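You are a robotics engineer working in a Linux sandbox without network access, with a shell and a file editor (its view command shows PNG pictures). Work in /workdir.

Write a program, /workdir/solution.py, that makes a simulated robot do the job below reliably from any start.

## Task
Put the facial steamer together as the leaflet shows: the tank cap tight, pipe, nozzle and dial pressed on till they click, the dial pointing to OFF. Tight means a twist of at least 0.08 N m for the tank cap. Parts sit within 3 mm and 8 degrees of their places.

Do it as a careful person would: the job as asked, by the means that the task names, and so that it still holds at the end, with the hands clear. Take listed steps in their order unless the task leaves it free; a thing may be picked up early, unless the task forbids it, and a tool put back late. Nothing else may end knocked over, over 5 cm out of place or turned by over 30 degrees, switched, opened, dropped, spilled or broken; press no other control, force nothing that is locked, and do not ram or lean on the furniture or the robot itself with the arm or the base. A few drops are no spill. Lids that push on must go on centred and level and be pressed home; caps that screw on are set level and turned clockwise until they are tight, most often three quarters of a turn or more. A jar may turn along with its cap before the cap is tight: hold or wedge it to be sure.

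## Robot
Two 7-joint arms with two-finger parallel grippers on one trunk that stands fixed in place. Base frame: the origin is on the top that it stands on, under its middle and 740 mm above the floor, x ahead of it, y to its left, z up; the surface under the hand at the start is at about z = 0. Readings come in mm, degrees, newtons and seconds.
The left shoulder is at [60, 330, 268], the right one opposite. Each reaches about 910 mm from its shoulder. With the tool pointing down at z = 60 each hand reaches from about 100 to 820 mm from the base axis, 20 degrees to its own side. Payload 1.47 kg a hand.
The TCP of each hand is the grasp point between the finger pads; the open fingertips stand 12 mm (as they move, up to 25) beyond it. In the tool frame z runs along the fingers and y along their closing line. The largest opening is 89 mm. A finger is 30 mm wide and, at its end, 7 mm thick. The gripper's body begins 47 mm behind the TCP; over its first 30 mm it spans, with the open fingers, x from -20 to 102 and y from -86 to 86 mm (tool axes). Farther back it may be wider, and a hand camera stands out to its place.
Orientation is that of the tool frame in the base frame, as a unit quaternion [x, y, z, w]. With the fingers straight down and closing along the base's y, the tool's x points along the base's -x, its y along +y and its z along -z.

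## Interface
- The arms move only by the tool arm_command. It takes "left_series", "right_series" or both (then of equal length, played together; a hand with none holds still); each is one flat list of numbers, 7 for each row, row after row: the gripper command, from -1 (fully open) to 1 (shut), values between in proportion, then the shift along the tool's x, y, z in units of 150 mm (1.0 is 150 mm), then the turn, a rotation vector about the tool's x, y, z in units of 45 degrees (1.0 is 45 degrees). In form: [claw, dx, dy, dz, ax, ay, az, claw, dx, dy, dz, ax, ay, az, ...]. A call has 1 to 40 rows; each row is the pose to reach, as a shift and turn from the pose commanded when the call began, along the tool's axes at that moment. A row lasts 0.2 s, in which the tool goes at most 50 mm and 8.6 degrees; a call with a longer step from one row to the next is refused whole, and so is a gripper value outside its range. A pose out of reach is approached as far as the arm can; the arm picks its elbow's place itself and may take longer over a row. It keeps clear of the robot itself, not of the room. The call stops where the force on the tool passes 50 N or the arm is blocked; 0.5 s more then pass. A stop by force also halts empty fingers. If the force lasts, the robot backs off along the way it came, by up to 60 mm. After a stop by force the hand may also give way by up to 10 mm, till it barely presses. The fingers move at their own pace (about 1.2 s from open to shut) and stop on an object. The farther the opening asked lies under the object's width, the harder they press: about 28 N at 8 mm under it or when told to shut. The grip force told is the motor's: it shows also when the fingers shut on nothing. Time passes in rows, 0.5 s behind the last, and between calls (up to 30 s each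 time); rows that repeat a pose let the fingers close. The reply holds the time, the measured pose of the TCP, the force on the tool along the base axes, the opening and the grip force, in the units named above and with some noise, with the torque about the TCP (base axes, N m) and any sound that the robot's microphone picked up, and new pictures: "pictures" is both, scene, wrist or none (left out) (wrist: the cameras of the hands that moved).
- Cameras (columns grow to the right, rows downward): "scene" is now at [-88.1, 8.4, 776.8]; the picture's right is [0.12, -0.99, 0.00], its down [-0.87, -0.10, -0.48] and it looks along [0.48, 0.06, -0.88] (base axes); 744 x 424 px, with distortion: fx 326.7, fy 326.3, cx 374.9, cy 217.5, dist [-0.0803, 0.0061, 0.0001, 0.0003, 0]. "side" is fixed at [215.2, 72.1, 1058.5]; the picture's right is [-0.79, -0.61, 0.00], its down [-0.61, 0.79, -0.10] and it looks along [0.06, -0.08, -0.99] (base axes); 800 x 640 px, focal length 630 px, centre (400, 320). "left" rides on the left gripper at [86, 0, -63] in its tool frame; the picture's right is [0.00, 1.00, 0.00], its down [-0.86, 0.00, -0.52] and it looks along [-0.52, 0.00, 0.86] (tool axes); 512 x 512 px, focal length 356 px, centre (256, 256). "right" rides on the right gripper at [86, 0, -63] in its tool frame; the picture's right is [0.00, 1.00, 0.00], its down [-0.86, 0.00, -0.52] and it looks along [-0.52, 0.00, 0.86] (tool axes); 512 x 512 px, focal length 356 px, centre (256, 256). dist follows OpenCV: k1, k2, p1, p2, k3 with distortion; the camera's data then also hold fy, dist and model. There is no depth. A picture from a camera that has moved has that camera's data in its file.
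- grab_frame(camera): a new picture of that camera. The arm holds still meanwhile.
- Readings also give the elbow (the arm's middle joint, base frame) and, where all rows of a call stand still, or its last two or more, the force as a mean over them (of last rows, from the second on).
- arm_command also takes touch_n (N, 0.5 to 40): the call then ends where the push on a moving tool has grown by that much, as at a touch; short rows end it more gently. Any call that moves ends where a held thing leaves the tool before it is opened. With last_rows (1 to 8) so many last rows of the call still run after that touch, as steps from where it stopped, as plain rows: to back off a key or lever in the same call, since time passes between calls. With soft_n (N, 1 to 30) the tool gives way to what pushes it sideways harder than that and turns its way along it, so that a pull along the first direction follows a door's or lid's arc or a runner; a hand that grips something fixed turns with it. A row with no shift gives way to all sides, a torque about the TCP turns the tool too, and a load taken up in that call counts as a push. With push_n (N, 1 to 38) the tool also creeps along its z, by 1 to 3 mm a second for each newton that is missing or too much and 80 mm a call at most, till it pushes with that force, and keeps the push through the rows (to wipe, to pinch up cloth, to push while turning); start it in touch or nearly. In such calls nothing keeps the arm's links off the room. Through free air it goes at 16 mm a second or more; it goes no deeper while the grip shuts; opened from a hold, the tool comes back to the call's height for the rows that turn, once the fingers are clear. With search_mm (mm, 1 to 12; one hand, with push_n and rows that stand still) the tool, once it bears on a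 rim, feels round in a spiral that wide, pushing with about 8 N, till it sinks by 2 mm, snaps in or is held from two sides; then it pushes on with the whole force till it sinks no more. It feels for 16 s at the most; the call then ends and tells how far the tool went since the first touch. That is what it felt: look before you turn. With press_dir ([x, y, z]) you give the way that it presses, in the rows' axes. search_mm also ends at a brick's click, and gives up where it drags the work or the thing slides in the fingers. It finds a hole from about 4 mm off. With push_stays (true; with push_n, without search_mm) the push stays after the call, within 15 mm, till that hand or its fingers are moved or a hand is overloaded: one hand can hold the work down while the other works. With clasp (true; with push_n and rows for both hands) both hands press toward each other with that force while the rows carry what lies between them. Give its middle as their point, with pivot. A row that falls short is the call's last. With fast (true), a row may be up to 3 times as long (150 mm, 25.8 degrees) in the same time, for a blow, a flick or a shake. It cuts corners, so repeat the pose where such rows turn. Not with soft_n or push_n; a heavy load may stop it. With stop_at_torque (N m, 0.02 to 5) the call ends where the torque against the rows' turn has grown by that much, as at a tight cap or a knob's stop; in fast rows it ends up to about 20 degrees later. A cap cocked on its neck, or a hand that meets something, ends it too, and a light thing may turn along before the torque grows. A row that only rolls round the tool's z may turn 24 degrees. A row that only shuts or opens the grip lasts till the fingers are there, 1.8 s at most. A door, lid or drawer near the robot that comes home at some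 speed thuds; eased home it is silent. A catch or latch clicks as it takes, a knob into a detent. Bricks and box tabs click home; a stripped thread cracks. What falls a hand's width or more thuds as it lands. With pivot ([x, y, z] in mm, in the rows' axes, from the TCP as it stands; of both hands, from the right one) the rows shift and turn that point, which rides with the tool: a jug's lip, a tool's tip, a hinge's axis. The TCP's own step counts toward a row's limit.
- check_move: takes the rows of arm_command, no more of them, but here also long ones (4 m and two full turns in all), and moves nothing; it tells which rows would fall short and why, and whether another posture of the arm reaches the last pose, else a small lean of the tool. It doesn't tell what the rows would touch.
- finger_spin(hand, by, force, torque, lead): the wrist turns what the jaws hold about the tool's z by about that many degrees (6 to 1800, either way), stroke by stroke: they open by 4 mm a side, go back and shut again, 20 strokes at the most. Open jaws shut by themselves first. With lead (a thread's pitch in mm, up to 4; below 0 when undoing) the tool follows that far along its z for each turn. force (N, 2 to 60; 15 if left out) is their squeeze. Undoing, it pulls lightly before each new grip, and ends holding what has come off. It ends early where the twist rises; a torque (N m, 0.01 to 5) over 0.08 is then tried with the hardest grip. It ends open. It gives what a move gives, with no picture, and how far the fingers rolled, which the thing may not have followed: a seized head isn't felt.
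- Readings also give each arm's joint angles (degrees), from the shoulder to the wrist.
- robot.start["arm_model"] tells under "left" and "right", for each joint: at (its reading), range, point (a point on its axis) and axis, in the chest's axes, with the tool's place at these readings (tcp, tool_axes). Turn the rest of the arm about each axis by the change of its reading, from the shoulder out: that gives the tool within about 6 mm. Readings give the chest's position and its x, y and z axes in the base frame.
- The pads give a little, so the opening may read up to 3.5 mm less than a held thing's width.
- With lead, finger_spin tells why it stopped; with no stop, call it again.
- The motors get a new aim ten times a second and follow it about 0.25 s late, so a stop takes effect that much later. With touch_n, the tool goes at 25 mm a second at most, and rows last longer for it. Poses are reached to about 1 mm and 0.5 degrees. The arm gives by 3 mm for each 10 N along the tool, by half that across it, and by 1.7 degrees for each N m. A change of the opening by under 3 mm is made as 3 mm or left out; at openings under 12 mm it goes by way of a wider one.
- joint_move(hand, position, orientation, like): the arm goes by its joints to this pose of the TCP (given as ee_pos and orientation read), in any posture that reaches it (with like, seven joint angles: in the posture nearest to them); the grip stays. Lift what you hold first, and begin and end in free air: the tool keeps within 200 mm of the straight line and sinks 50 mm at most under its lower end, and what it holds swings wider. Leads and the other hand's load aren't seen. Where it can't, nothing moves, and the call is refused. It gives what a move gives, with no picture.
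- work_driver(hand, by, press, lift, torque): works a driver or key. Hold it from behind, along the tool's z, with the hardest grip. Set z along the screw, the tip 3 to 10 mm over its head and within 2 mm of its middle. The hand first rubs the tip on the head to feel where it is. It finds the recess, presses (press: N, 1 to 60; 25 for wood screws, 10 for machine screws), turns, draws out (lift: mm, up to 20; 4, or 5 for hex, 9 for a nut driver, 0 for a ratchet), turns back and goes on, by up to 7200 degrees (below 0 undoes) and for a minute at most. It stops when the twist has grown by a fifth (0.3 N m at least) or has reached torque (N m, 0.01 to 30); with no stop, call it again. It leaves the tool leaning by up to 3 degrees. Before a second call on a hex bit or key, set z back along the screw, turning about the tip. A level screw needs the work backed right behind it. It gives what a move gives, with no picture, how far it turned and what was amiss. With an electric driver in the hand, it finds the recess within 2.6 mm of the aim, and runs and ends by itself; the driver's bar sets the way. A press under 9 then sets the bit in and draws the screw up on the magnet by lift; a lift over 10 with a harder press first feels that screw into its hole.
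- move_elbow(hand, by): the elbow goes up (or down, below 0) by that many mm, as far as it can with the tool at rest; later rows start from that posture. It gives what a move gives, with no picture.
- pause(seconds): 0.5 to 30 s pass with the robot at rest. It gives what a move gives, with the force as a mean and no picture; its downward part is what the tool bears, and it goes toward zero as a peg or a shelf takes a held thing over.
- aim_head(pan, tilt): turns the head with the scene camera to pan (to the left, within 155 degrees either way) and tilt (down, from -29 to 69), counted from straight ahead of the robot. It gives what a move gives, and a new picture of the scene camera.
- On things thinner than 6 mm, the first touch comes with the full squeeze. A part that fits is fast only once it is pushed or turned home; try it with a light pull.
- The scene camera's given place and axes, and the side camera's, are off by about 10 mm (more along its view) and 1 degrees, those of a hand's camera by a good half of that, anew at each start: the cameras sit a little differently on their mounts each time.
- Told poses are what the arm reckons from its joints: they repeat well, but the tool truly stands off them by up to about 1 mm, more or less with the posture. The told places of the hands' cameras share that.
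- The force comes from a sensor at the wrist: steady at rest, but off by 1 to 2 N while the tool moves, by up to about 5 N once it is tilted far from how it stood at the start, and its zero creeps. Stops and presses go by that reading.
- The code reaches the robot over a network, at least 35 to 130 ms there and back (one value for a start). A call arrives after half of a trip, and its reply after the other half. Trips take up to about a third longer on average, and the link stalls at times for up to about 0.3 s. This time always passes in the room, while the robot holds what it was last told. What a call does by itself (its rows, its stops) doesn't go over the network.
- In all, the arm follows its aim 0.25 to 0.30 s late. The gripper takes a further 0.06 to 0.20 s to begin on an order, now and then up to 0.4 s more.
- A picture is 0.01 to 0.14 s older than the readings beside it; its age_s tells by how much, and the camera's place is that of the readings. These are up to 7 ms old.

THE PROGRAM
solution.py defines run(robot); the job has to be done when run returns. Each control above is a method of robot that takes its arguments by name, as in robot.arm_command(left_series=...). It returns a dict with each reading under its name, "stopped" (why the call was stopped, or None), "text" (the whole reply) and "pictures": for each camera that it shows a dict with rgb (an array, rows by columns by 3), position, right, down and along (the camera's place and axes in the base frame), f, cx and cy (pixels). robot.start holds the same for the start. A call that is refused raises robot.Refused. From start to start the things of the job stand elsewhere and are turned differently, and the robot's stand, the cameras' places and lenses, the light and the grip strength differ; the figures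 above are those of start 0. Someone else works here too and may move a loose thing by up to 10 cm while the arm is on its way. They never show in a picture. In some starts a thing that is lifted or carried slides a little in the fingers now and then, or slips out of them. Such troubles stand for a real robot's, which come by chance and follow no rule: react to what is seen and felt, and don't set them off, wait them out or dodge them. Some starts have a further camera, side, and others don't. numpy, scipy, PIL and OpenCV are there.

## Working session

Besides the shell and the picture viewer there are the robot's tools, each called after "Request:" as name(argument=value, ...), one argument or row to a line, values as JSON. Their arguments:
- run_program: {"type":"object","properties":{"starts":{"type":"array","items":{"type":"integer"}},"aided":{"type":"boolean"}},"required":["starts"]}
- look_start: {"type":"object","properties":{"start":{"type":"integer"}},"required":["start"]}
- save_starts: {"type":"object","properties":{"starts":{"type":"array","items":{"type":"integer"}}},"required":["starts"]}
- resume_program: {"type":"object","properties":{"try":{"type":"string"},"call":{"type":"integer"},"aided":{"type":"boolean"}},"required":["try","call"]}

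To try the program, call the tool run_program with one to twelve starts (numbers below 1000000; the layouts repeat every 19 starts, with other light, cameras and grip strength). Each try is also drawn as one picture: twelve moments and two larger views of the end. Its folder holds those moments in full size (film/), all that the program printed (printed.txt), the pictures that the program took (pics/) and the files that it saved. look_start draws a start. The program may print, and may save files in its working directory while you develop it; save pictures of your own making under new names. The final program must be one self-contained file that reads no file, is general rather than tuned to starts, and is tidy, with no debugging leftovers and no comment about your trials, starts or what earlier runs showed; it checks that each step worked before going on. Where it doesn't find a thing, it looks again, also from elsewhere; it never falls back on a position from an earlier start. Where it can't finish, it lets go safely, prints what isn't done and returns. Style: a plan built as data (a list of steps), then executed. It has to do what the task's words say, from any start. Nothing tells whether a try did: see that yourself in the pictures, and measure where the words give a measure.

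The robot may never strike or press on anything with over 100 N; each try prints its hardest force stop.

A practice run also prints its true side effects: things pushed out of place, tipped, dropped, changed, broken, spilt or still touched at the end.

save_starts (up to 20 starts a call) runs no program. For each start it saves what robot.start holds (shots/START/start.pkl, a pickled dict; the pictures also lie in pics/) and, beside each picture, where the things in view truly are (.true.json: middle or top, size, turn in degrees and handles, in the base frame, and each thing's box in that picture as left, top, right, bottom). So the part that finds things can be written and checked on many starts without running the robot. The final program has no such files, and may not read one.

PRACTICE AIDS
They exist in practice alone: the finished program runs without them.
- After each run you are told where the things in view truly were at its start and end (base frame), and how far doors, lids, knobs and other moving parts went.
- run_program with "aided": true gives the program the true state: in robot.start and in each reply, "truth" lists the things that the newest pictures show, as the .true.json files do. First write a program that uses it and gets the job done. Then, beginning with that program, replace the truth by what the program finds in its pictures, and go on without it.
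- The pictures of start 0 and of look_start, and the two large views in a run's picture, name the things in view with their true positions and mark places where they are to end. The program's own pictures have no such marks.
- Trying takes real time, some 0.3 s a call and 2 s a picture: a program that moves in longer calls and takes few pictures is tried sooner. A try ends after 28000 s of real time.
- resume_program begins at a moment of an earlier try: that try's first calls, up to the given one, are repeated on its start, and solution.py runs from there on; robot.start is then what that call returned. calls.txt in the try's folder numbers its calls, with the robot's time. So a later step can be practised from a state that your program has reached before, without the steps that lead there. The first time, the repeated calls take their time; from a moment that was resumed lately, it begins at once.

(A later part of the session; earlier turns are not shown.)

```bash
cd /workdir && cat src/g_take.py
```

```text
# ----------------------------------------------------------------------------
# Making room at the body
# ----------------------------------------------------------------------------

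EASE = 16.5                 # the most that a grip on the dial should cost at its seat
SLIDE, SWIVEL = 42.0, 24.0  # so little that the body is still in its place
SHIFTS = {0: 0.0, SLIDE: 1.0, 2 * SLIDE: 12.0}  # each with its cost; the long one is a last resort
RIM_WIDTH = 63.0


def awkwardness(bench, body):
    """What the best grip on the dial would cost at its seat, were the body at this pose with all else on it."""
    trial, home = copy(bench), body @ SEATS[DIAL].pose()
    trial.body, trial.loose, trial.mounted = body, {}, {part: seat.pose() for part, seat in SEATS.items()}
    options = ranked([(cost, (cost, grip)) for cost, grip in seat_grips(trial, DIAL)], 6)
    return next((cost for cost, grip in options if trial.can_reach(home @ grip)), math.inf)


def roomier(bench):
    """A free pose of the body at which the dial is easier to set on; None if none is needed or there is none."""
    options = [(awkwardness(bench, bench.body), None)]
    if options[0][0] <= EASE:
        return None
    stood, relief = on_table(bench.body) if bench.stood is None else bench.stood, Relief(bench.scene(BODY))
    for (shift, effort), swivel in product(SHIFTS.items(), (0, -SWIVEL, SWIVEL)):
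        for angle in range(-90, 91, 30) if shift else [0]:
            goal = shifted(stood @ spun(swivel), shift * heading(angle))
            if relief.room(apply(raised(goal, 2), BODY.skin)) > 4:
                options.append((effort + abs(swivel) / SWIVEL + awkwardness(bench, goal), goal))
    return min(options, key=lambda option: option[0])[1]


def drag_body(bench, goal):
    """Draws the body toward a pose by the rim of its well; it may lag, as the rim turns a little between the pads."""
    hand = bench.hand
    before, after = (Approach(bench, hand_skin(RIM_WIDTH + FINGER_ROOM), without=gone) for gone in ([], [BODY]))
    grips = [pose(WELL) @ straddling(DECK + 4, yaw, 0, RIM_WIDTH) for yaw in range(0, 360, 15)]
    tool = before.cheapest([(after.cost(goal @ grip), bench.body @ grip) for grip in grips])
    if tool is None:
        return
    grip, hand.opening = inverse(bench.body) @ tool, RIM_WIDTH + FINGER_ROOM
    bench.fly(tool)
    if not see_body(bench, hand.look()):
        raise Trouble("the body has been moved")
    hand.lower(on_table(bench.body) @ grip)
    bench.stood = on_table(bench.body) if bench.stood is None else bench.stood
    hand.set_opening(RIM_WIDTH - SQUEEZE)
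    if abs(hand.width - RIM_WIDTH) < 4:
        hand.play(hand.route(hand.aim, goal @ grip), touch_n=15)
    bench.body = on_table(hand.tool @ inverse(grip))
    hand.let_go()
    hand.move(raised(hand.tool, 90))
    see_body(bench, hand.look())


def make_room(bench, _):
    """Slides the body a little if the robot stands so near that the dial could hardly be set on."""
    next(bench.hands_for(bench.loose.get(DIAL, bench.body)[:3, 3], bench.body[:3, 3]), None)
    goal = roomier(bench)
    for _ in range(4):
        if goal is not None and not alike(bench.body, goal, 6, 4):
            drag_body(bench, goal)


# ----------------------------------------------------------------------------
# Picking a part up and putting it down
# ----------------------------------------------------------------------------

PINCH_LEANS = (0, -15, 15, -30, 30, -37, 37, -45, 45, 53, 60)
SPOTS = [(x, y, 0) for x in range(-130, 71, 40) for y in range(-360, 361, 40)]  # to put a part on; from the body


def seat_approach(bench, part):
    seat = SEATS[part]
    return Approach(bench, hand_skin(part.width + RELEASE), seat.wrist, (part, *seat.onto))


def seated(bench, part, grip):
    """The tool's poses with which a part in this grip is home, each behind its cost."""
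    home = bench.body @ SEATS[part].pose()
    if SEATS[part].aimed:
        return [(abs(spin), home @ spun(spin) @ grip) for spin in (0, -2, 2)]
    return [(0, home @ spun(spin) @ grip) for spin in part.yaws]


def seat_grips(bench, part):
    """The grips with which the hand at work has room to set a part on its seat, each behind its cost."""
    seat, setting, options = SEATS[part], seat_approach(bench, part), []
    home = bench.body @ seat.pose()
    for lean in seat.leans:
        grips = [gripping(part, yaw, lean) for yaw in part.yaws]
        costs = [max(setting.cost(home @ spun(spin) @ grip) for spin in ((-4, 4) if seat.aimed else (0,)))
                 for grip in grips]
        options += zip(costs if seat.aimed else [min(costs)] * len(grips), grips)
    return [(cost, grip) for cost, grip in options if cost < math.inf and fits(part, grip)]


def come_over(bench, part, grip, girth):
    """Brings the open hand close over a loose part; tells whether all round it stands where it was thought to."""
    hand = bench.hand
    hand.opening = girth + FINGER_ROOM
    bench.fly(bench.loose[part] @ grip)
    if track_round(bench, hand.look(), part):
        goal = bench.loose[part] @ grip
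        hand.lower(raised(goal, part.top(bench.loose[part]) + 18 - lowest_fingertip(goal, girth)))
        if track_round(bench, hand.look(), part):
            return True
    view = part in bench.loose and bench.overlook(bench.loose[part][:3, 3], 200)
    if view:
        track_round(bench, view, part)
    return False


def pick(bench, part, grip, girth, rest):
    """Grips a loose part, unless things round it have moved; tells whether it did."""
    if not come_over(bench, part, grip, girth):
        return False
    hand, where = bench.hand, bench.loose.pop(part)
    hand.lower(where @ grip)
    hand.set_opening(girth - SQUEEZE)
    if abs(hand.width - girth) > 3:
        hand.let_go()
        raise Trouble(f"the fingers did not close on the {part.name}")
    held = inverse(hand.tool) @ where
    held[1, 3] -= apply(held, part.middle)[1]   # the jaws have centred it
    hand.load, hand.clicked = Load(part, held, hand.width, rest), False
    if not bench.in_seat(part, where) and hand.feel(-15, force=10, shift=5):
        hand.let_go()
        raise Trouble(f"the {part.name} sticks fast")
    return True


def see_held(hand, view):
    """Looks how the load has slid, twisted or swung between the pads; tells whether its axis has kept its bearing."""
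    part, where = hand.load.part, hand.carried()
    slid = [raised(where, -slide) for slide in np.arange(0, part.height - part.grip, 0.75)]
    support = [Match(view, part.model, guess, reach=2.0).support() for guess in slid]
    if max(support) > max(0.4, max(support[:3]) + 0.12):
        where = slid[np.argmax(support)]

    def fit(guess):
        slack = (2, 0.5, 2, 0, 4, 6 if part.period else 0)
        return refine([view], part.model, guess, [], slack, 5, spun(yaw_of(hand.tool)))

    found = best([fit(where @ spun(twist)) for twist in (range(-18, 19, 6) if part.period else [0])], 0, 0)
    if found.support < SURE:
        pads = hand.tool @ pose((0, 0, fingertip(hand.width) - 6))
        guesses = [pads @ tipped(swing) @ inverse(pads) @ guess for guess in slid[::3] for swing in range(-60, 61, 10)]
        guesses = ranked([(-Match(view, part.model, guess, reach=6).clearness(), guess) for guess in guesses], 5)
        found = best(map(fit, guesses), found.support + 0.15, 0) or found
    *swing, twist = turn_of(inverse(where) @ found.pose) * (found.support > LIKELY)
    swung = found.support > SURE and math.hypot(*swing) > 7
    drop = where[2, 3] - found.pose[2, 3]
    where = found.pose if swung else raised(where, -drop * (drop > 5)) @ spun(twist)
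    marked = read_mark(view, where) if part is DIAL else None
    hand.load.pose = inverse(hand.tool) @ (where if marked is None else marked)
    return not swung


def pinches(part, where, goal):
    """Grips across a part as it rests, each with its cost and the rest in which it puts the part down at goal tilt."""
    tilt, up, options = tilt_of(where), where[2, :3], []
    for sign, lean, height, clearance in product((1, -1), PINCH_LEANS, np.linspace(*part.flank, 5), (2, 12)):
        before, after = part.resting(sign * tilt), part.resting(sign * goal)
        grip = pose(UP * height) @ tipped(180 + lean - sign * tilt) @ pose((0, 0, 8 - fingertip(part.width)))
        grip = off_floor(off_floor(grip, part.width, before, clearance), part.width, after, 2)
        if (min(PINCH_LEANS) <= lean + sign * (goal - tilt) <= max(PINCH_LEANS)
                and apply(after @ grip, hand_skin(part.width + FINGER_ROOM))[:, 2].min() > 1):
            for yaw in [bearing(-sign * up)] if lies(where) else range(0, 360, 30):
                pinch = spun(yaw) @ grip
                length = purchase(part, pinch)
                if length >= 4 and fits(part, pinch):
                    options.append((30 / length + abs(height / part.height - 0.5), pinch, after @ spun(-yaw)))
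    return options


def raising(part, where):
    """The pinches that turn a fallen part a quarter turn nearer to upright."""
    return [] if stands(where) else pinches(part, where, 0 if lies(where) else 90)


def end_pinches(part, where):
    """Grips on the ends of a short part that lies, in the same form."""
    rest = part.resting(tilt_of(where), 180 - bearing(where[2, :3]))
    return [(0, inverse(rest) @ straddling(2, yaw, lean, part.height), rest)
            for yaw, lean in product((90, 270), (0, -20, 20, -40, 40)) if lies(where) and part.height < 40]


def next_grips(bench, part, rest):
    """The grips in which a part that is left in this rest would have to be taken; none if any will do."""
    if not stands(rest):
        return ranked([(cost, grip) for cost, grip, _ in raising(part, rest)], 16)
    needed = ranked(seat_grips(bench, part), 12) if SEATS[part].aimed else []
    return [grip for grip in needed if bench.can_reach(bench.body @ SEATS[part].pose() @ grip)]


def landing(bench, part, grip, girth, rest):
    """The tool's pose with which a part in this grip rests free, handy for what is next; None if none is in reach."""
    here = bench.loose.get(part, bench.hand.tool)[:3, 3] * LEVEL
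    obstacles = skin_of(bench.scene(part), 12.0)
    obstacles = obstacles[obstacles[:, 2] > TRAY_FLOOR + 3]
    lifted = apply(inverse(rest @ grip) @ raised(rest, 3), part.skin)
    putting = Approach(bench, np.vstack([hand_skin(girth + RELEASE), lifted]), without=[part])
    taking = Approach(bench, hand_skin(part.width + FINGER_ROOM), without=[part])
    places = []
    for spot in bench.grounded(np.vstack([here, bench.body[:3, 3] * LEVEL + SPOTS])):
        clearance = (np.linalg.norm((obstacles - spot) * LEVEL, axis=1) - 0.3 * obstacles[:, 2]).min()
        for yaw in range(0, 360, 30) if clearance > part.radius else ():
            where = upright(*spot, yaw) @ rest
            cost = 400 / (clearance + 10) + span(spot, here) / 80 + putting.cost(where @ grip)
            places.append((cost, (cost, where)))
    for later in (next_grips(bench, part, rest), [grip]):
        options = [(cost + taking.cost(where @ other), (where, other))
                   for cost, where in ranked(places, 200) for other in later]
        for where, other in ranked(options, 30):
            if putting.in_reach(where @ grip) and taking.in_reach(where @ other):
                return where @ grip
    return None


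def put_down(bench):
    """Sets the load down on a free spot, by touch, and looks how it rests there."""
    hand, load = bench.hand, bench.hand.load
    see_held(hand, hand.look())
    goal = landing(bench, load.part, inverse(load.pose), load.width, load.rest)
    if goal is None:
        raise Trouble(f"there is no room to put the {load.part.name} down")
    bench.fly(goal)
    hand.lower(raised(goal, 40))
    hand.feel(44, force=2.5)
    hand.let_go()
    hand.move(hand.tool @ pose((0, 0, -20)))
    bench.loose[load.part] = goal @ load.pose
    if not study(bench, load.part, [goal @ load.pose]):
        del bench.loose[load.part]


def rearrange(bench, part):
    """Puts a loose part down anew: a quarter turn nearer to upright if that can be done, or else at a handier place."""
    where = bench.loose[part]
    ways = [(part.width, raising(part, where)), (part.width, pinches(part, where, tilt_of(where)))]
    for girth, grips in ways + [(part.height, end_pinches(part, where))]:
        for _ in bench.hands_for(where[:3, 3]) if grips else ():
            taking = Approach(bench, hand_skin(girth + FINGER_ROOM), without=[part])
            options = [(own + taking.cost(where @ grip), (grip, rest)) for own, grip, rest in grips]
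            reached = (option for option in ranked(options, 40) if taking.in_reach(where @ option[0]))
            for grip, rest in islice(reached, 4):
                if landing(bench, part, grip, girth, rest) is not None:
                    if pick(bench, part, grip, girth, rest):
                        put_down(bench)
                    return
    if not study(bench, part, [where]):
        del bench.loose[part]
    raise Trouble(f"no hand can take the {part.name}")


def choose_grip(bench, part):
    """A grip with which a hand can both take a standing part and set it on its seat; None if there is none."""
    where, home = bench.loose[part], bench.body @ SEATS[part].pose()
    for _ in bench.hands_for(where[:3, 3], home[:3, 3], home[:3, 3]):
        taking = Approach(bench, hand_skin(part.width + FINGER_ROOM), without=[part])
        setting = seat_approach(bench, part)
        options = [(cost + taking.cost(where @ grip), grip) for cost, grip in seat_grips(bench, part)]
        for grip in ranked(options, 80):
            if setting.cheapest(seated(bench, part, grip)) is not None and taking.in_reach(where @ grip):
                return grip
    return None


def take(bench, part):
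    """Takes a part in a grip with which it can be set on; finds it, stands it up or moves it first if need be."""
    for _ in range(8):
        if bench.hand.load:
            return
        if part not in bench.loose:
            hunt(bench, part)
        grip = choose_grip(bench, part) if stands(bench.loose[part]) else None
        if grip is None:
            rearrange(bench, part)
        elif pick(bench, part, grip, part.width, ORIGIN):
            return
    raise Trouble(f"the {part.name} cannot be taken as it is needed")
```

```bash
cd /workdir && cat src/d_hand.py src/e_bench.py
```

```text
# ----------------------------------------------------------------------------
# A hand
# ----------------------------------------------------------------------------

class Trouble(Exception):
    """Something went otherwise than planned."""


POINTING_DOWN = tipped(180)
CAMERA = np.array([86.0, 0.0, -63.0])   # roughly, in the tool frame; enough to aim it
SHOULDER_HEIGHT, WRIST_LENGTH, WRIST_OFFSET = 268.0, 247.0, 76.0
WRIST_LIMIT = 165.0
FOLDED, STRETCHED = 106.0, 640.0        # the least and the greatest way from shoulder to wrist
ROW_SHIFT, ROW_TURN = 40.0, 8.0
GIVE_DOWN, GIVE_ASIDE, BEND = 0.5, 0.3, 0.22  # mm for each newton: along a push, across it, and outward under it


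def yaw_of(tool):
    return bearing(tool[:, 1]) - 90.0


@dataclass(eq=False)
class Load:
    """A part in the fingers."""
    part: Thing
    pose: np.ndarray    # in the tool frame
    width: float
    rest: np.ndarray    # how it would be put down


class Hand:
    def __init__(self, robot, side):
        self.robot, self.side = robot, side
        self.outward = 1 if side == "left" else -1
        self.base = np.array([60.0, 330.0 * self.outward, 0.0])
        self.mount = None       # the camera's pose on the wrist
        self.white = 1.0        # the camera's colour cast
        self.calibrated = False
        self.load = None
        self.clicked = False    # whether a click was heard since it last took something
        self.read(robot.start)
        self.aim, self.opening = self.tool, self.width  # as last commanded

    def read(self, reply):
        side = self.side
        turn = Rotation.from_quat(reply[f"{side}_orientation"]).as_rotvec(degrees=True)
        self.tool = pose(reply[f"{side}_ee_pos"], turn)
        self.elbow = np.array(reply[f"{side}_elbow"], float)
        self.force = np.array(reply.get(f"{side}_mean force", reply[f"{side}_force"]), float)
        self.torque = np.array(reply[f"{side}_ft_torque"], float)
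        self.width = reply[f"{side}_width"]
        self.last_joint = reply[f"{side}_joint angles"][-1] * self.outward
        self.stopped = reply.get("stopped")
        self.clicked |= any(line.startswith("heard") and ("snap" in line or "click" in line)
                            for line in reply.get("text", "").splitlines())

    # The shape of the arm

    def polar(self, tool):
        """A pose as bearing and distance from the arm's base, height, wrist angle and lean."""
        offset = tool[:3, 3] - self.base
        lean = turn_of(inverse(spun(yaw_of(tool)) @ POINTING_DOWN) @ tool)
        return np.array([bearing(offset), math.hypot(*offset[:2]), offset[2], self.wrist_angle(tool), *lean])

    def from_polar(self, angle, radius, height, wrist=0.0, *lean):
        spot = self.base + heading(angle) * radius + UP * height
        return upright(*spot, angle + 180 + wrist) @ POINTING_DOWN @ pose(turn=lean or (0, 0, 0))

    def wrist_angle(self, tool):
        """Zero with the camera on the side away from the arm's base, in the middle of the wrist's range."""
        return wrap(yaw_of(tool) - bearing(tool[:3, 3] - self.base) - 180)

    def facing(self, where):
        """How a thing is turned, counted from the line from the arm's base to it."""
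        return bearing(where[:, 0]) - bearing(where[:3, 3] - self.base)

    def stretch(self, tool):
        """How far the wrist is from the shoulder at this pose."""
        x, y, z = apply(inverse(tool), self.base + UP * SHOULDER_HEIGHT)
        return math.hypot(math.hypot(x, y) - WRIST_OFFSET, z + WRIST_LENGTH)

    def limbs(self):
        """The arm as lines, each with the radius that it fills round it."""
        shoulder = self.base + UP * SHOULDER_HEIGHT
        camera, wrist = apply(self.tool, [CAMERA, (0, 0, -WRIST_LENGTH)])
        return [(self.base, shoulder, 70), (shoulder, self.elbow, 80), (self.elbow, wrist, 80),
                (wrist, self.tool[:3, 3], 70), (wrist, camera, 50)]

    def route(self, start, goal, rows=1):
        """Poses on an arc round the arm's base, along which the wrist stays within its range."""
        first = self.polar(start)
        if start is self.aim:
            first[3] = self.last_joint + wrap(first[3] - self.last_joint)
        change = self.polar(goal) - first
        if abs(wrap(change[3])) < 10:
            change[3] = wrap(change[3])
        length = math.hypot(math.radians(change[0]) * (first[1] + max(change[1], 0)), *change[1:3])
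        angle = abs(change[0] + change[3]) + np.linalg.norm(change[4:])
        count = math.ceil(max(length / ROW_SHIFT, angle / ROW_TURN, 1) / rows)
        return [self.from_polar(*(first + change * (k + 1) / count)) for k in range(count)]

    def overlooking(self, point, height, wrist):
        """The pose at this height from which the camera sees a point, clear of the fingers and what they hold."""
        yaw = bearing(point - self.base) + 180 + wrist
        back = (height - CAMERA[2] - point[2]) * (0.2 if self.load else 0.55) - CAMERA[0]
        return upright(*(point - heading(yaw) * back)[:2], height, yaw) @ POINTING_DOWN

    def hang(self):
        """How far the hand or its load may reach below the TCP."""
        if self.load is None:
            return 35.0
        return max(35.0, np.linalg.norm(apply(self.load.pose, self.load.part.skin), axis=1).max())

    def carried(self):
        """The pose of its load."""
        return self.tool @ self.load.pose

    # Moves

    def series(self, poses):
        """Rows through these poses. Their turn runs on past half a circle, without a jump."""
        claw, turn, rows = np.clip(1 - 2 * self.opening / FULL_OPENING, -1, 1), np.zeros(3), []
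        for step in (inverse(self.aim) @ where for where in poses):
            least = turn_of(step)
            axis = least / (np.linalg.norm(least) + 1e-9)
            turn = least + 360 * round((turn - least) @ axis / 360) * axis
            rows += [claw, *step[:3, 3] / 150, *turn / 45]
        return {f"{self.side}_series": [float(value) for value in rows]}

    def path(self, stops, rows=1):
        """Poses along the routes from stop to stop, so many rows apart."""
        return [where for start, goal in zip((self.aim, *stops), stops) for where in self.route(start, goal, rows)]

    def reaches(self, path):
        try:
            return "fall short" not in self.robot.check_move(**self.series(path))["text"]
        except self.robot.Refused:
            return False

    def play(self, poses, **options):
        """Runs rows through these poses, and keeps track of the commanded pose, which the robot does not tell."""
        reply = self.robot.arm_command(**self.series(poses), **options)
        self.read(reply)
        goal = poses[-1]
        if "push_n" in options:
            self.aim = raised(goal, self.tool[2, 3] - GIVE_DOWN * self.force[2] - goal[2, 3])
        elif goal is not self.aim:
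            on_goal = alike(goal, self.tool, 1.5, 1.5) and not self.stopped
            self.aim = shifted(goal, 0.3 * (self.tool - goal)[:3, 3]) if on_goal else self.tool
        if self.load and abs(self.width - self.load.width) > 4:
            name = self.load.part.name
            self.let_go()
            raise Trouble(f"the {name} left the fingers")
        return reply

    def rest(self, seconds):
        """Waits in free air, and takes the pose that the hand then has for the commanded one."""
        self.read(self.robot.pause(seconds=seconds))
        self.aim = self.tool

    def raise_elbow(self):
        """Long moves swing the elbow aside and wear the joints' range away; this takes it back up."""
        across = heading(bearing(apply(self.tool, -UP * WRIST_LENGTH) - self.base) + 90)
        if abs((self.elbow - self.base) @ across) > 60:
            self.read(self.robot.move_elbow(hand=self.side, by=300))

    def move(self, goal, within=3.0):
        for _ in range(3):
            poses = self.route(self.aim, goal) + [goal]
            for first in range(0, len(poses), 20):
                self.play(poses[first:first + 20])
                if self.stopped:
                    raise Trouble(f"the {self.side} hand was stopped on its way")
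            if len(poses) > 3:
                self.raise_elbow()
            if alike(goal, self.tool, within, 1.5):
                return
        if not alike(goal, self.tool, max(within, 3), 2):
            raise Trouble(f"the {self.side} hand fell short")

    def unfold(self):
        """Tips the wrist away from the shoulder, as an arm that is folded to its end may not get straight up."""
        for _ in range(6):
            if self.stretch(self.tool) < FOLDED + 15:
                steps = [raised(self.aim, 5) @ pose(turn=4 * heading(angle)) for angle in range(0, 360, 30)]
                self.play([max(steps, key=self.stretch)] * 2, touch_n=10)

    def rise(self, height):
        if self.tool[2, 3] < height - 3:
            self.move(raised(self.tool, height - self.tool[2, 3]), within=12)

    def feel(self, drop, force=4.0, shift=1.5):
        """Goes straight down by at most drop, or up if that is below 0; tells whether a touch ended it."""
        count = int(np.clip(math.ceil(abs(drop) / shift), 1, 40))
        self.play([raised(self.aim, -drop * (k + 1) / count) for k in range(count)], touch_n=force)
        return bool(self.stopped)

    def lower(self, goal, within=3.0):
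        """Lines up over a goal, and comes down on it so gently that a thing in the way is felt."""
        drop = max(self.aim[2, 3] - goal[2, 3], 0)
        if not alike(raised(goal, drop), self.tool, 0.7, 0.7):
            self.move(raised(goal, drop))
        if self.feel(self.aim[2, 3] - goal[2, 3], force=7, shift=5) and self.tool[2, 3] > goal[2, 3] + 2:
            raise Trouble(f"the {self.side} hand met something on its way down")
        if not alike(goal, self.tool, within, 1.5):
            self.move(goal, within)

    def set_opening(self, opening):
        self.opening = opening
        self.play([self.aim] * 3)

    def let_go(self):
        self.load = None
        self.set_opening(min(self.width + RELEASE, FULL_OPENING))

    def push(self, force, line=None):
        """Presses straight down. The arm bends outward under the load; given a pose, it is kept over that."""
        aside = np.zeros(3)
        if line is not None and self.force[2] > 3:
            outward = heading(bearing(self.tool[:3, 3] - self.base))
            aside = (line - self.tool)[:3, 3] + GIVE_ASIDE * self.force - BEND * (force - self.force[2]) * outward
        poses = [shifted(self.aim, aside * LEVEL * min((k + 1) / 3, 1)) for k in range(7)]
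        self.play(poses, push_n=force, press_dir=[float(value) for value in -UP @ self.aim[:3, :3]])

    def look(self):
        picture = self.play([self.aim], pictures="wrist")["pictures"][self.side]
        self.wrist = told_camera(picture)
        self.wrist[:3, 3] = self.tool[:3, 3]
        if self.mount is None:
            self.mount = inverse(self.wrist) @ told_camera(picture)
        own = placed(fingers(self.width), self.tool)
        if self.load:
            own += placed(self.load.part.model, self.carried())
        return View(picture, self.wrist @ self.mount, self.white, own)


# ----------------------------------------------------------------------------
# The bench: what is known of the things on it, and how the hands get about
# ----------------------------------------------------------------------------

LOOKOUT = 295.0         # the greatest height of the TCP
HEAD_STAND = [((0, 0, 0), (0, 0, 40), 66), ((-20, 0, 100), (55, 0, 100), 40), ((-22, 0, 0), (-22, 0, 800), 45)]
WORKSPACE = ((-500, -750, -1000), (380, 620, 1000))     # the hands stay in it; from where the body first stood
HAND_HULL = skin_of(HAND_BODY + fingers(40), 35.0)


class Bench:
    def __init__(self, robot):
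        self.robot = robot
        self.hands = [Hand(robot, side) for side in ("left", "right")]
        self.hand = self.hands[0]   # the one at work; the other is parked
        self.body = None
        self.stood = None           # the body's pose before a hand moved it
        self.leaflet = None
        self.workspace = None
        self.trays = []
        self.loose = {}             # part: its pose in the base frame
        self.mounted = {}           # part: its pose in the body's frame
        self.home = set()           # the mounted parts that were felt to be home

    # What stands where

    def assembly(self, parts):
        """The model of these mounted parts, in the body's frame."""
        return [item for part in parts for item in placed(part.model, self.mounted[part])]

    def scene(self, *without):
        steamer = BODY.model + self.assembly(part for part in self.mounted if part not in without)
        scene = placed(LEAFLET.model, self.leaflet) + ([] if BODY in without else placed(steamer, self.body))
        scene += [item for tray in self.trays for item in placed(TRAY_SOLIDS, tray)]
        return scene + [item for part, where in self.loose.items() if part not in without
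                        for item in placed(part.model, where)]

    def top(self, parts):
        return max((self.mounted[part][2, 3] + part.height for part in parts), default=0.0)

    def grounded(self, spots):
        """The spots, each at the height of what is under it."""
        for tray in self.trays:
            spots[(np.abs(apply(inverse(tray), spots)[:, :2]) < (118, 88)).all(axis=1), 2] = TRAY_FLOOR
        spots[(np.abs(apply(inverse(self.body), spots)[:, :2]) < (85, 62)).all(axis=1), 2] = DECK
        return spots

    def in_seat(self, part, where):
        """Whether a part has entered its seat, where it may hold on so that the body would follow if it were lifted."""
        seat = SEATS[part]
        return stands(where) and span(where[:, 3], apply(self.body, seat.spot)) < 6 and where[2, 3] < seat.mouth

    def missing(self):
        held = self.hand.load and self.hand.load.part
        return [part for part in PARTS if part not in (*self.loose, *self.mounted, held)]

    # Getting about

    def leeway(self, tool):
        """How far the hand at work would be from the rest of the robot, the leaflet and the workspace's bounds."""
        points = apply(tool, HAND_HULL)
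        other = self.hands[self.hand is self.hands[0]]
        limbs = [*HEAD_STAND, (self.hand.base, self.hand.base + UP * SHOULDER_HEIGHT, 55)]
        limbs += [(start, end, radius + 30) for start, end, radius in other.limbs()]
        (board, where), = placed(LEAFLET.model, self.leaflet)
        return min(board.outside(apply(inverse(where), points)).min() - 35, -self.workspace.outside(points).max(),
                   *(distance(points, start, end) - radius for start, end, radius in limbs))

    def above(self, tool):
        """The pose over this one at which the hand and its load clear all parts."""
        clear = max(TRAY_FLOOR + PIPE.height, self.top(self.mounted) + 8) + 20 + self.hand.hang()
        return raised(tool, max(min(clear, LOOKOUT) - tool[2, 3], 0))

    def can_reach(self, goal):
        """Whether the hand at work gets to a pose by way of the heights."""
        hand = self.hand
        stops = self.above(hand.tool), self.above(goal), goal
        least = min(self.leeway(hand.tool) - 5, 0)
        return all(self.leeway(tool) > least for tool in hand.path(stops)) and hand.reaches(hand.path(stops, 4))

    def fly(self, goal):
        """Up, across, and no farther down than is clear of all parts."""
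        self.hand.rise(self.above(self.hand.tool)[2, 3])
        self.hand.move(self.above(goal))

    def park(self, hand):
        """Takes a hand high up and well to its side of the body, ahead of its own base."""
        aside = 0 if self.body is None else 400 + (self.body[1, 3] - hand.base[1]) * hand.outward
        angle = math.degrees(math.asin(np.clip(aside / 320, 0.05, 0.85)))
        spot = hand.from_polar(angle * hand.outward, 320, LOOKOUT)
        if not alike(spot, hand.tool, 30, 10):
            hand.move(raised(hand.tool, LOOKOUT - hand.tool[2, 3]), within=12)
            hand.opening = 40.0
            hand.move(spot)

    def hands_for(self, *points):
        """Sets each hand to work in turn that sees truly and is near enough to all points, the nearest first."""
        able = [self.hand] if self.hand.load else [hand for hand in self.hands if hand.calibrated]
        ways = {hand: np.array([span(point, hand.base) for point in points]) for hand in able}
        for hand in sorted(able, key=lambda hand: (ways[hand] ** 4).sum()):
            if ways[hand].max() < 620:
                yield self.use(hand)

    def use(self, hand):
        if hand is not self.hand:
            self.park(self.hand)
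            self.hand = hand
            hand.rest(0.5)
        return hand

    def overlook(self, point, height, wrist=0.0):
        """A view of a point, from as near this height and wrist angle as can be; None if no hand gets there."""
        for hand in self.hands_for(point):
            lengthened = hand_skin(FULL_OPENING) + (0, 0, hand.hang() - 10)
            approach, scene, options = Approach(self, lengthened, wrist), self.scene(), []
            for z, angle in product(np.arange(height, LOOKOUT + 1, 30), range(-160, 161, 20)):
                tool = hand.overlooking(point, z, angle)
                eye = apply(tool, CAMERA)
                hidden = cast(scene, eye, np.array([point - eye]))[0][0] < 0.85
                options.append(((z - height) / 25 + 8 * hidden + ((angle - wrist) / 50) ** 2, tool))
            goal = approach.cheapest(options)
            if goal is not None:
                hand.opening = hand.opening if hand.load else 70.0
                self.fly(goal)
                if hand.tool[2, 3] > goal[2, 3] + 5:
                    hand.lower(goal)
                return hand.look()
        return None


class Approach:
    """Rates poses of the hand at work among the things round it."""

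    def __init__(self, bench, skin, wrist=0.0, without=()):
        self.bench, self.hand, self.skin, self.wrist = bench, bench.hand, skin, wrist
        self.relief = Relief(bench.scene(*without))
        self.reached = {}

    def cost(self, tool):
        wrist, stretch = self.hand.wrist_angle(tool), self.hand.stretch(tool)
        if abs(wrist) > WRIST_LIMIT or not FOLDED < stretch < STRETCHED:
            return math.inf
        room = self.relief.room(apply(tool, self.skin))
        leeway = room and self.bench.leeway(tool)
        if leeway <= 0:
            return math.inf
        blind = self.relief.room(apply(tool, segment(CAMERA, np.array([40.0, 0, -15]), 4)[0])) < 10
        return (60 / room + 4 * blind + 0.2 * (180 - tilt_of(tool)) + ((wrist - self.wrist) / 80) ** 2
                + (max(50 - leeway, 0) / 25) ** 2 + (max(135 - stretch, 0) / 15) ** 2)

    def in_reach(self, tool):
        key = tuple(np.round(tool, 2).ravel())
        if key not in self.reached:
            self.reached[key] = self.bench.can_reach(tool)
        return self.reached[key]

    def cheapest(self, options, tries=30):
        """Of poses, each with a cost of its own, the one in reach that costs least in all; None if there is none."""
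        rated = [(own + self.cost(tool), tool) for own, tool in options]
        return next((tool for tool in ranked(rated, tries) if self.in_reach(tool)), None)


def ranked(options, count):
    """The cheapest of options that come each behind its cost."""
    return [option for cost, option in sorted(options, key=lambda item: item[0])[:count] if cost < math.inf]
```

```bash
cd /workdir && cat src/h_mount.py src/i_plan.py
```

```text
# ----------------------------------------------------------------------------
# Setting a part on and pressing it home
# ----------------------------------------------------------------------------

HOVER = 14.0
FEEL_RADII = (0, 0.4, 0.7, 0.9, 1.1, 1.3, 1.5, 1.7, 1.9)
PRESSES = (6, 13, 20, 26, 32, 38)
AIM_TOLERANCE = 8.0


def see_seat(bench, view, part):
    """The pose of a part's seat, moved to where the parts that it goes on are seen."""
    seat = SEATS[part]
    if seat.onto:
        found = refine([view], bench.assembly(seat.onto), bench.body, bench.scene(), (1, 1, 0, 0, 0, 0), 3)
        if best([found], SURE, 0.3) and gap(found.pose, bench.body) < 3:
            return found.pose @ seat.pose()
    return bench.body @ seat.pose()


def checked_view(hand):
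    """A view from a hand, in which its load still has its bearing."""
    view = hand.look()
    if not see_held(hand, view):
        raise Trouble(f"the {hand.load.part.name} has swung round in the fingers")
    return view


def bring(bench, part):
    """Carries the held part to a little over its seat, in line with it."""
    hand, seat = bench.hand, SEATS[part]
    hover = max(seat.mouth, bench.top(seat.onto)) - seat.foot + HOVER
    for _ in range(4):
        goal = seat_approach(bench, part).cheapest(seated(bench, part, inverse(hand.load.pose)))
        if goal is None:
            raise Trouble(f"the hand cannot set the {part.name} on its seat")
        spin = inverse(bench.body @ seat.pose()) @ goal @ hand.load.pose
        bench.fly(goal)
        if see_body(bench, checked_view(hand)):
            hand.lower(raised(bench.body @ seat.pose() @ spin @ inverse(hand.load.pose), hover))
            view = checked_view(hand)
            if see_body(bench, view):
                hand.move(raised(see_seat(bench, view, part) @ spin @ inverse(hand.load.pose), hover - 5), within=1)
                return
    raise Trouble("the body does not stay where it is")


def straighten(bench, part):
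    """Turns a part that is held in its seat until it is upright and points the right way."""
    hand, where = bench.hand, bench.hand.carried()
    turn = turn_of(spun(bearing((bench.body if SEATS[part].aimed else where)[:, 0])) @ inverse(where))
    shares = np.linspace(0, 1, 4 + int(np.linalg.norm(turn) / 6))[1:]
    hand.play([nudged(where, np.r_[0, 0, 0, share * turn]) @ inverse(hand.load.pose) for share in shares], touch_n=15)


def foot_height(hand):
    return hand.carried()[2, 3]


def insert(bench, part):
    """Lowers the held part into its seat; where it meets the rim, it is lifted and tried a little to the side."""
    hand, seat, start = bench.hand, SEATS[part], bench.hand.aim
    for k, radius in enumerate(FEEL_RADII):
        if radius:
            hand.move(shifted(start, heading(137.5 * k) * radius + UP * (hand.tool[2, 3] + 3 - start[2, 3])))
        hand.feel(foot_height(hand) - seat.foot + 2, force=3)
        line = hand.tool
        hand.push(6, line)
        if foot_height(hand) < seat.mouth - 0.5:
            hand.push(seat.push, line)
        if foot_height(hand) < seat.mouth - 1.2:
            return
    raise Trouble(f"the {part.name} does not enter its seat")


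def leave(bench, part):
    """Lets go of a part on its seat, and lifts the fingers over its top."""
    hand, seat = bench.hand, SEATS[part]
    bench.mounted[part] = seat.pose(max(foot_height(hand), seat.foot))
    hand.let_go()
    hand.move(raised(hand.tool, part.height - part.grip + 18))


def set_on(bench, part):
    """Takes a part and leaves it on its seat, unless it stands there already."""
    if part not in bench.mounted:
        take(bench, part)
        (straighten if bench.in_seat(part, bench.hand.carried()) else bring)(bench, part)
        insert(bench, part)
        if part is CAP:
            turn_stroke(bench)
        leave(bench, part)


def see_aim(bench, part):
    """The pose in which a mounted part is seen; None if no view shows it."""
    for wrist in (bench.hand.wrist_angle(bench.hand.tool), 0, 90, -90):
        top = apply(bench.body @ bench.mounted[part], UP * part.height)
        view = bench.overlook(top, min(top[2] + 80, LOOKOUT), wrist)
        if view and see_body(bench, view):
            found = best([refine([view], part.model, bench.body @ bench.mounted[part], bench.scene(),
                                 (*SEATED_SLACK, 15 if part.period else 0))], SURE, 0.6)
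            where = found and (read_mark(view, found.pose) if part is DIAL else found.pose)
            if where is not None:
                return where
    return None


def check_aim(bench, part):
    """Looks whether a mounted part stands straight and points the right way; if not, and not yet fast, it is loose."""
    fast = part in bench.home or bench.hand.clicked
    where = see_aim(bench, part)
    if where is None:
        if fast:
            return
        del bench.mounted[part]
        raise Trouble(f"the {part.name} is not to be seen on its seat")
    off = angle_between(where, bench.body)
    if off > (AIM_TOLERANCE if fast else 0.7 * AIM_TOLERANCE):
        if not fast:
            del bench.mounted[part]
            bench.loose[part] = where
        raise Trouble(f"the {part.name} is {off:.0f} degrees off")


def press_home(bench, part):
    """Feels with the fingertips how high a mounted part stands, and presses it down until it is home."""
    hand, seat = bench.hand, SEATS[part]
    see_body(bench, hand.look())
    tools = [bench.body @ raised(bench.mounted[part], 2) @ pressing(part, yaw, lean)
             for yaw in range(0, 360, 15) for lean in LEANS]
    line = Approach(bench, hand_skin(part.hollow), hand.wrist_angle(hand.tool)).cheapest(
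        [(angle_between(tool, hand.tool) / 40, tool) for tool in tools])
    if line is None:
        raise Trouble(f"the hand cannot press on the {part.name}")
    level = line[2, 3] - 2 - (bench.mounted[part][2, 3] - seat.foot)
    hand.opening = part.hollow
    if gap(line, hand.tool) > 25 or angle_between(line, hand.tool) > 12:
        bench.fly(line)
    hand.set_opening(part.hollow)
    hand.lower(raised(line, 8), within=1)
    if not hand.feel(hand.aim[2, 3] - level + 4):
        del bench.mounted[part]
        raise Trouble(f"the {part.name} is not on its seat")
    for force in PRESSES:
        hand.push(force, line)
        proud = hand.tool[2, 3] - level
        if proud < 1.5 and (hand.clicked or not seat.clicks):
            bench.mounted[part] = seat.pose()
            bench.home.add(part)
            hand.move(raised(line, 16))
            return
    bench.mounted[part] = seat.pose(seat.foot + max(proud, 0))
    if part is not CAP and not hand.clicked:
        bench.loose[part] = bench.body @ bench.mounted.pop(part)
    raise Trouble(f"the {part.name} does not go home")


# ----------------------------------------------------------------------------
# The tank's cap
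# ----------------------------------------------------------------------------

PITCH = 3.0
SCREW_PUSH = 8.0
WEDGE_MOMENT = 0.6  # N m; tips the tank against its well so that it cannot turn along
TIGHT = 0.16        # N m; twice what is asked, as the wrist's reading is noisy


def twist_clockwise(hand, angle, step=20.0):
    count = math.ceil(angle / step)
    poses = [hand.aim @ spun(angle * (k + 1) / count) for k in range(count)]
    hand.play(poses + poses[-1:] * 2, push_n=SCREW_PUSH)


def turn_stroke(bench):
    """Turns the held cap as far as the wrist goes; tells whether it went down its thread all the way."""
    hand = bench.hand
    angle, before = max(hand.wrist_angle(hand.tool) + STROKE, 20), hand.tool[2, 3]
    while angle > 40 and not (bench.leeway(hand.aim @ spun(angle)) > 0
                              and hand.reaches([hand.aim @ spun(angle * k / 6) for k in range(1, 7)])):
        angle -= 20
    twist_clockwise(hand, angle)
    return before - hand.tool[2, 3] > 0.6 * PITCH * angle / 360


def regrip_cap(bench, wrist):
    """Takes the mounted cap anew, with the wrist turned back; returns the force and torque read before it pushes."""
    hand = bench.hand
    see_body(bench, hand.look())
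    cap = bench.body @ bench.mounted[CAP]
    approach = Approach(bench, hand_skin(CAP.width + FINGER_ROOM), wrist, (CAP, TANK))
    goal = approach.cheapest([(0, cap @ gripping(CAP, yaw, 0)) for yaw in CAP.yaws])
    if goal is None:
        raise Trouble("the hand cannot take the cap")
    hand.opening = CAP.width + FINGER_ROOM
    if gap(goal, hand.tool) > 25:
        bench.fly(goal)
    hand.lower(goal, within=1)
    hand.set_opening(CAP.width - SQUEEZE)
    if abs(hand.width - CAP.width) > 3:
        hand.let_go()
        del bench.mounted[CAP]
        raise Trouble("the cap is not on the tank")
    hand.load = Load(CAP, inverse(hand.tool) @ cap, hand.width, ORIGIN)
    zero = hand.force, hand.torque
    hand.push(SCREW_PUSH)
    return zero


def screw_down(bench, _):
    """Turns the cap, stroke by stroke, until it sinks no more."""
    for _ in range(6):
        regrip_cap(bench, STROKE)
        sank = turn_stroke(bench)
        leave(bench, CAP)
        if not sank:
            return


def tighten(bench, _):
    """Wedges the tank in its well by tipping it, and turns the cap until the twist is enough."""
    hand = bench.hand
    force, torque = regrip_cap(bench, 90)
    foot = apply(bench.body, SEATS[TANK].pose()[:3, 3])
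    axis = heading(bearing(bench.body[:3, 3] - foot) + 90)

    def wedged(angle):
        return pose(foot, axis * angle) @ pose(-foot) @ hand.aim

    def moment():
        return -(hand.torque - torque + np.cross(hand.tool[:3, 3] - foot, hand.force - force) / 1000) @ axis

    tip = 0
    while tip < 10 and moment() < WEDGE_MOMENT:
        hand.play([wedged(1)] * 4, push_n=SCREW_PUSH)
        tip += 1
    twist = turned = 0
    while twist < TIGHT and turned < 170:
        angle = 9 if twist < 0.09 else 4
        twist_clockwise(hand, angle, 5)
        twist, turned = -(hand.torque - torque) @ hand.tool[:3, 2], turned + angle
    hand.play([wedged(-tip * (k + 1) / 4) for k in range(4)])
    leave(bench, CAP)
    if twist < TIGHT:
        raise Trouble("the cap is not yet tight")


# ----------------------------------------------------------------------------
# The plan
# ----------------------------------------------------------------------------

@dataclass(frozen=True)
class Step:
    aim: str
    part: Thing
    actions: tuple      # each is called with the bench and the part, and raises Trouble if it did not work


PLAN = [
    Step("find the body", BODY, (find_body,)),
    Step("find the parts", TRAY, (find_parts,)),
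    Step("make room before the dial", BODY, (make_room,)),
    Step("put the filter in its seat", FILTER, (set_on, press_home)),
    Step("put the tank over the filter", TANK, (set_on, press_home)),
    Step("screw the cap tight", CAP, (set_on, screw_down, tighten, press_home)),
    Step("click the pipe into its socket", PIPE, (set_on, press_home)),
    Step("put the basket in the pipe", BASKET, (set_on, press_home)),
    Step("put the wick in the basket", WICK, (set_on, press_home)),
    Step("click the nozzle onto the pipe", NOZZLE, (set_on, check_aim, press_home)),
    Step("click the dial on", DIAL, (set_on, check_aim, press_home)),
    Step("see that the dial points to OFF", DIAL, (check_aim,)),
    Step("take the hands away", BODY, (park_both,)),
]
ATTEMPTS = 5


def back_off(bench, _):
    """After trouble: takes the hand up, waits for anything that fell to come to rest, and puts its load down."""
    hand = bench.hand
    if hand.load and (hand.load.part in bench.mounted or bench.in_seat(hand.load.part, hand.carried())):
        leave(bench, hand.load.part)
    hand.unfold()
    hand.rise(bench.above(hand.tool)[2, 3])
    hand.rest(3)
    if hand.load:
        put_down(bench)


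def let_go_safely(bench, _):
    """Lowers a load for which no place was found until it touches what is under it, and leaves it there."""
    if bench.hand.load:
        bench.hand.feel(bench.hand.tool[2, 3], force=3)
        bench.hand.let_go()


def attempt(bench, step):
    """Runs a step's actions in turn; tells whether they all worked."""
    try:
        for action in step.actions:
            action(bench, step.part)
    except (Trouble, bench.robot.Refused) as trouble:
        print(f"Trying to {step.aim}: {trouble}.")
        return False
    return True


BACK_OFF = Step("back off", BODY, (back_off,))
GIVE_UP = Step("let go and stand clear", BODY, (let_go_safely, park_both))


def carry_out(bench, step):
    for _ in range(ATTEMPTS):
        if attempt(bench, step):
            return True
        if not attempt(bench, BACK_OFF):
            attempt(bench, BACK_OFF)
    return False


def run(robot):
    bench = Bench(robot)
    for number, step in enumerate(PLAN):
        if not carry_out(bench, step):
            attempt(bench, GIVE_UP)
            print("Not done: " + "; ".join(left.aim for left in PLAN[number:]) + ".")
            return
    print("The steamer is put together.")
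```

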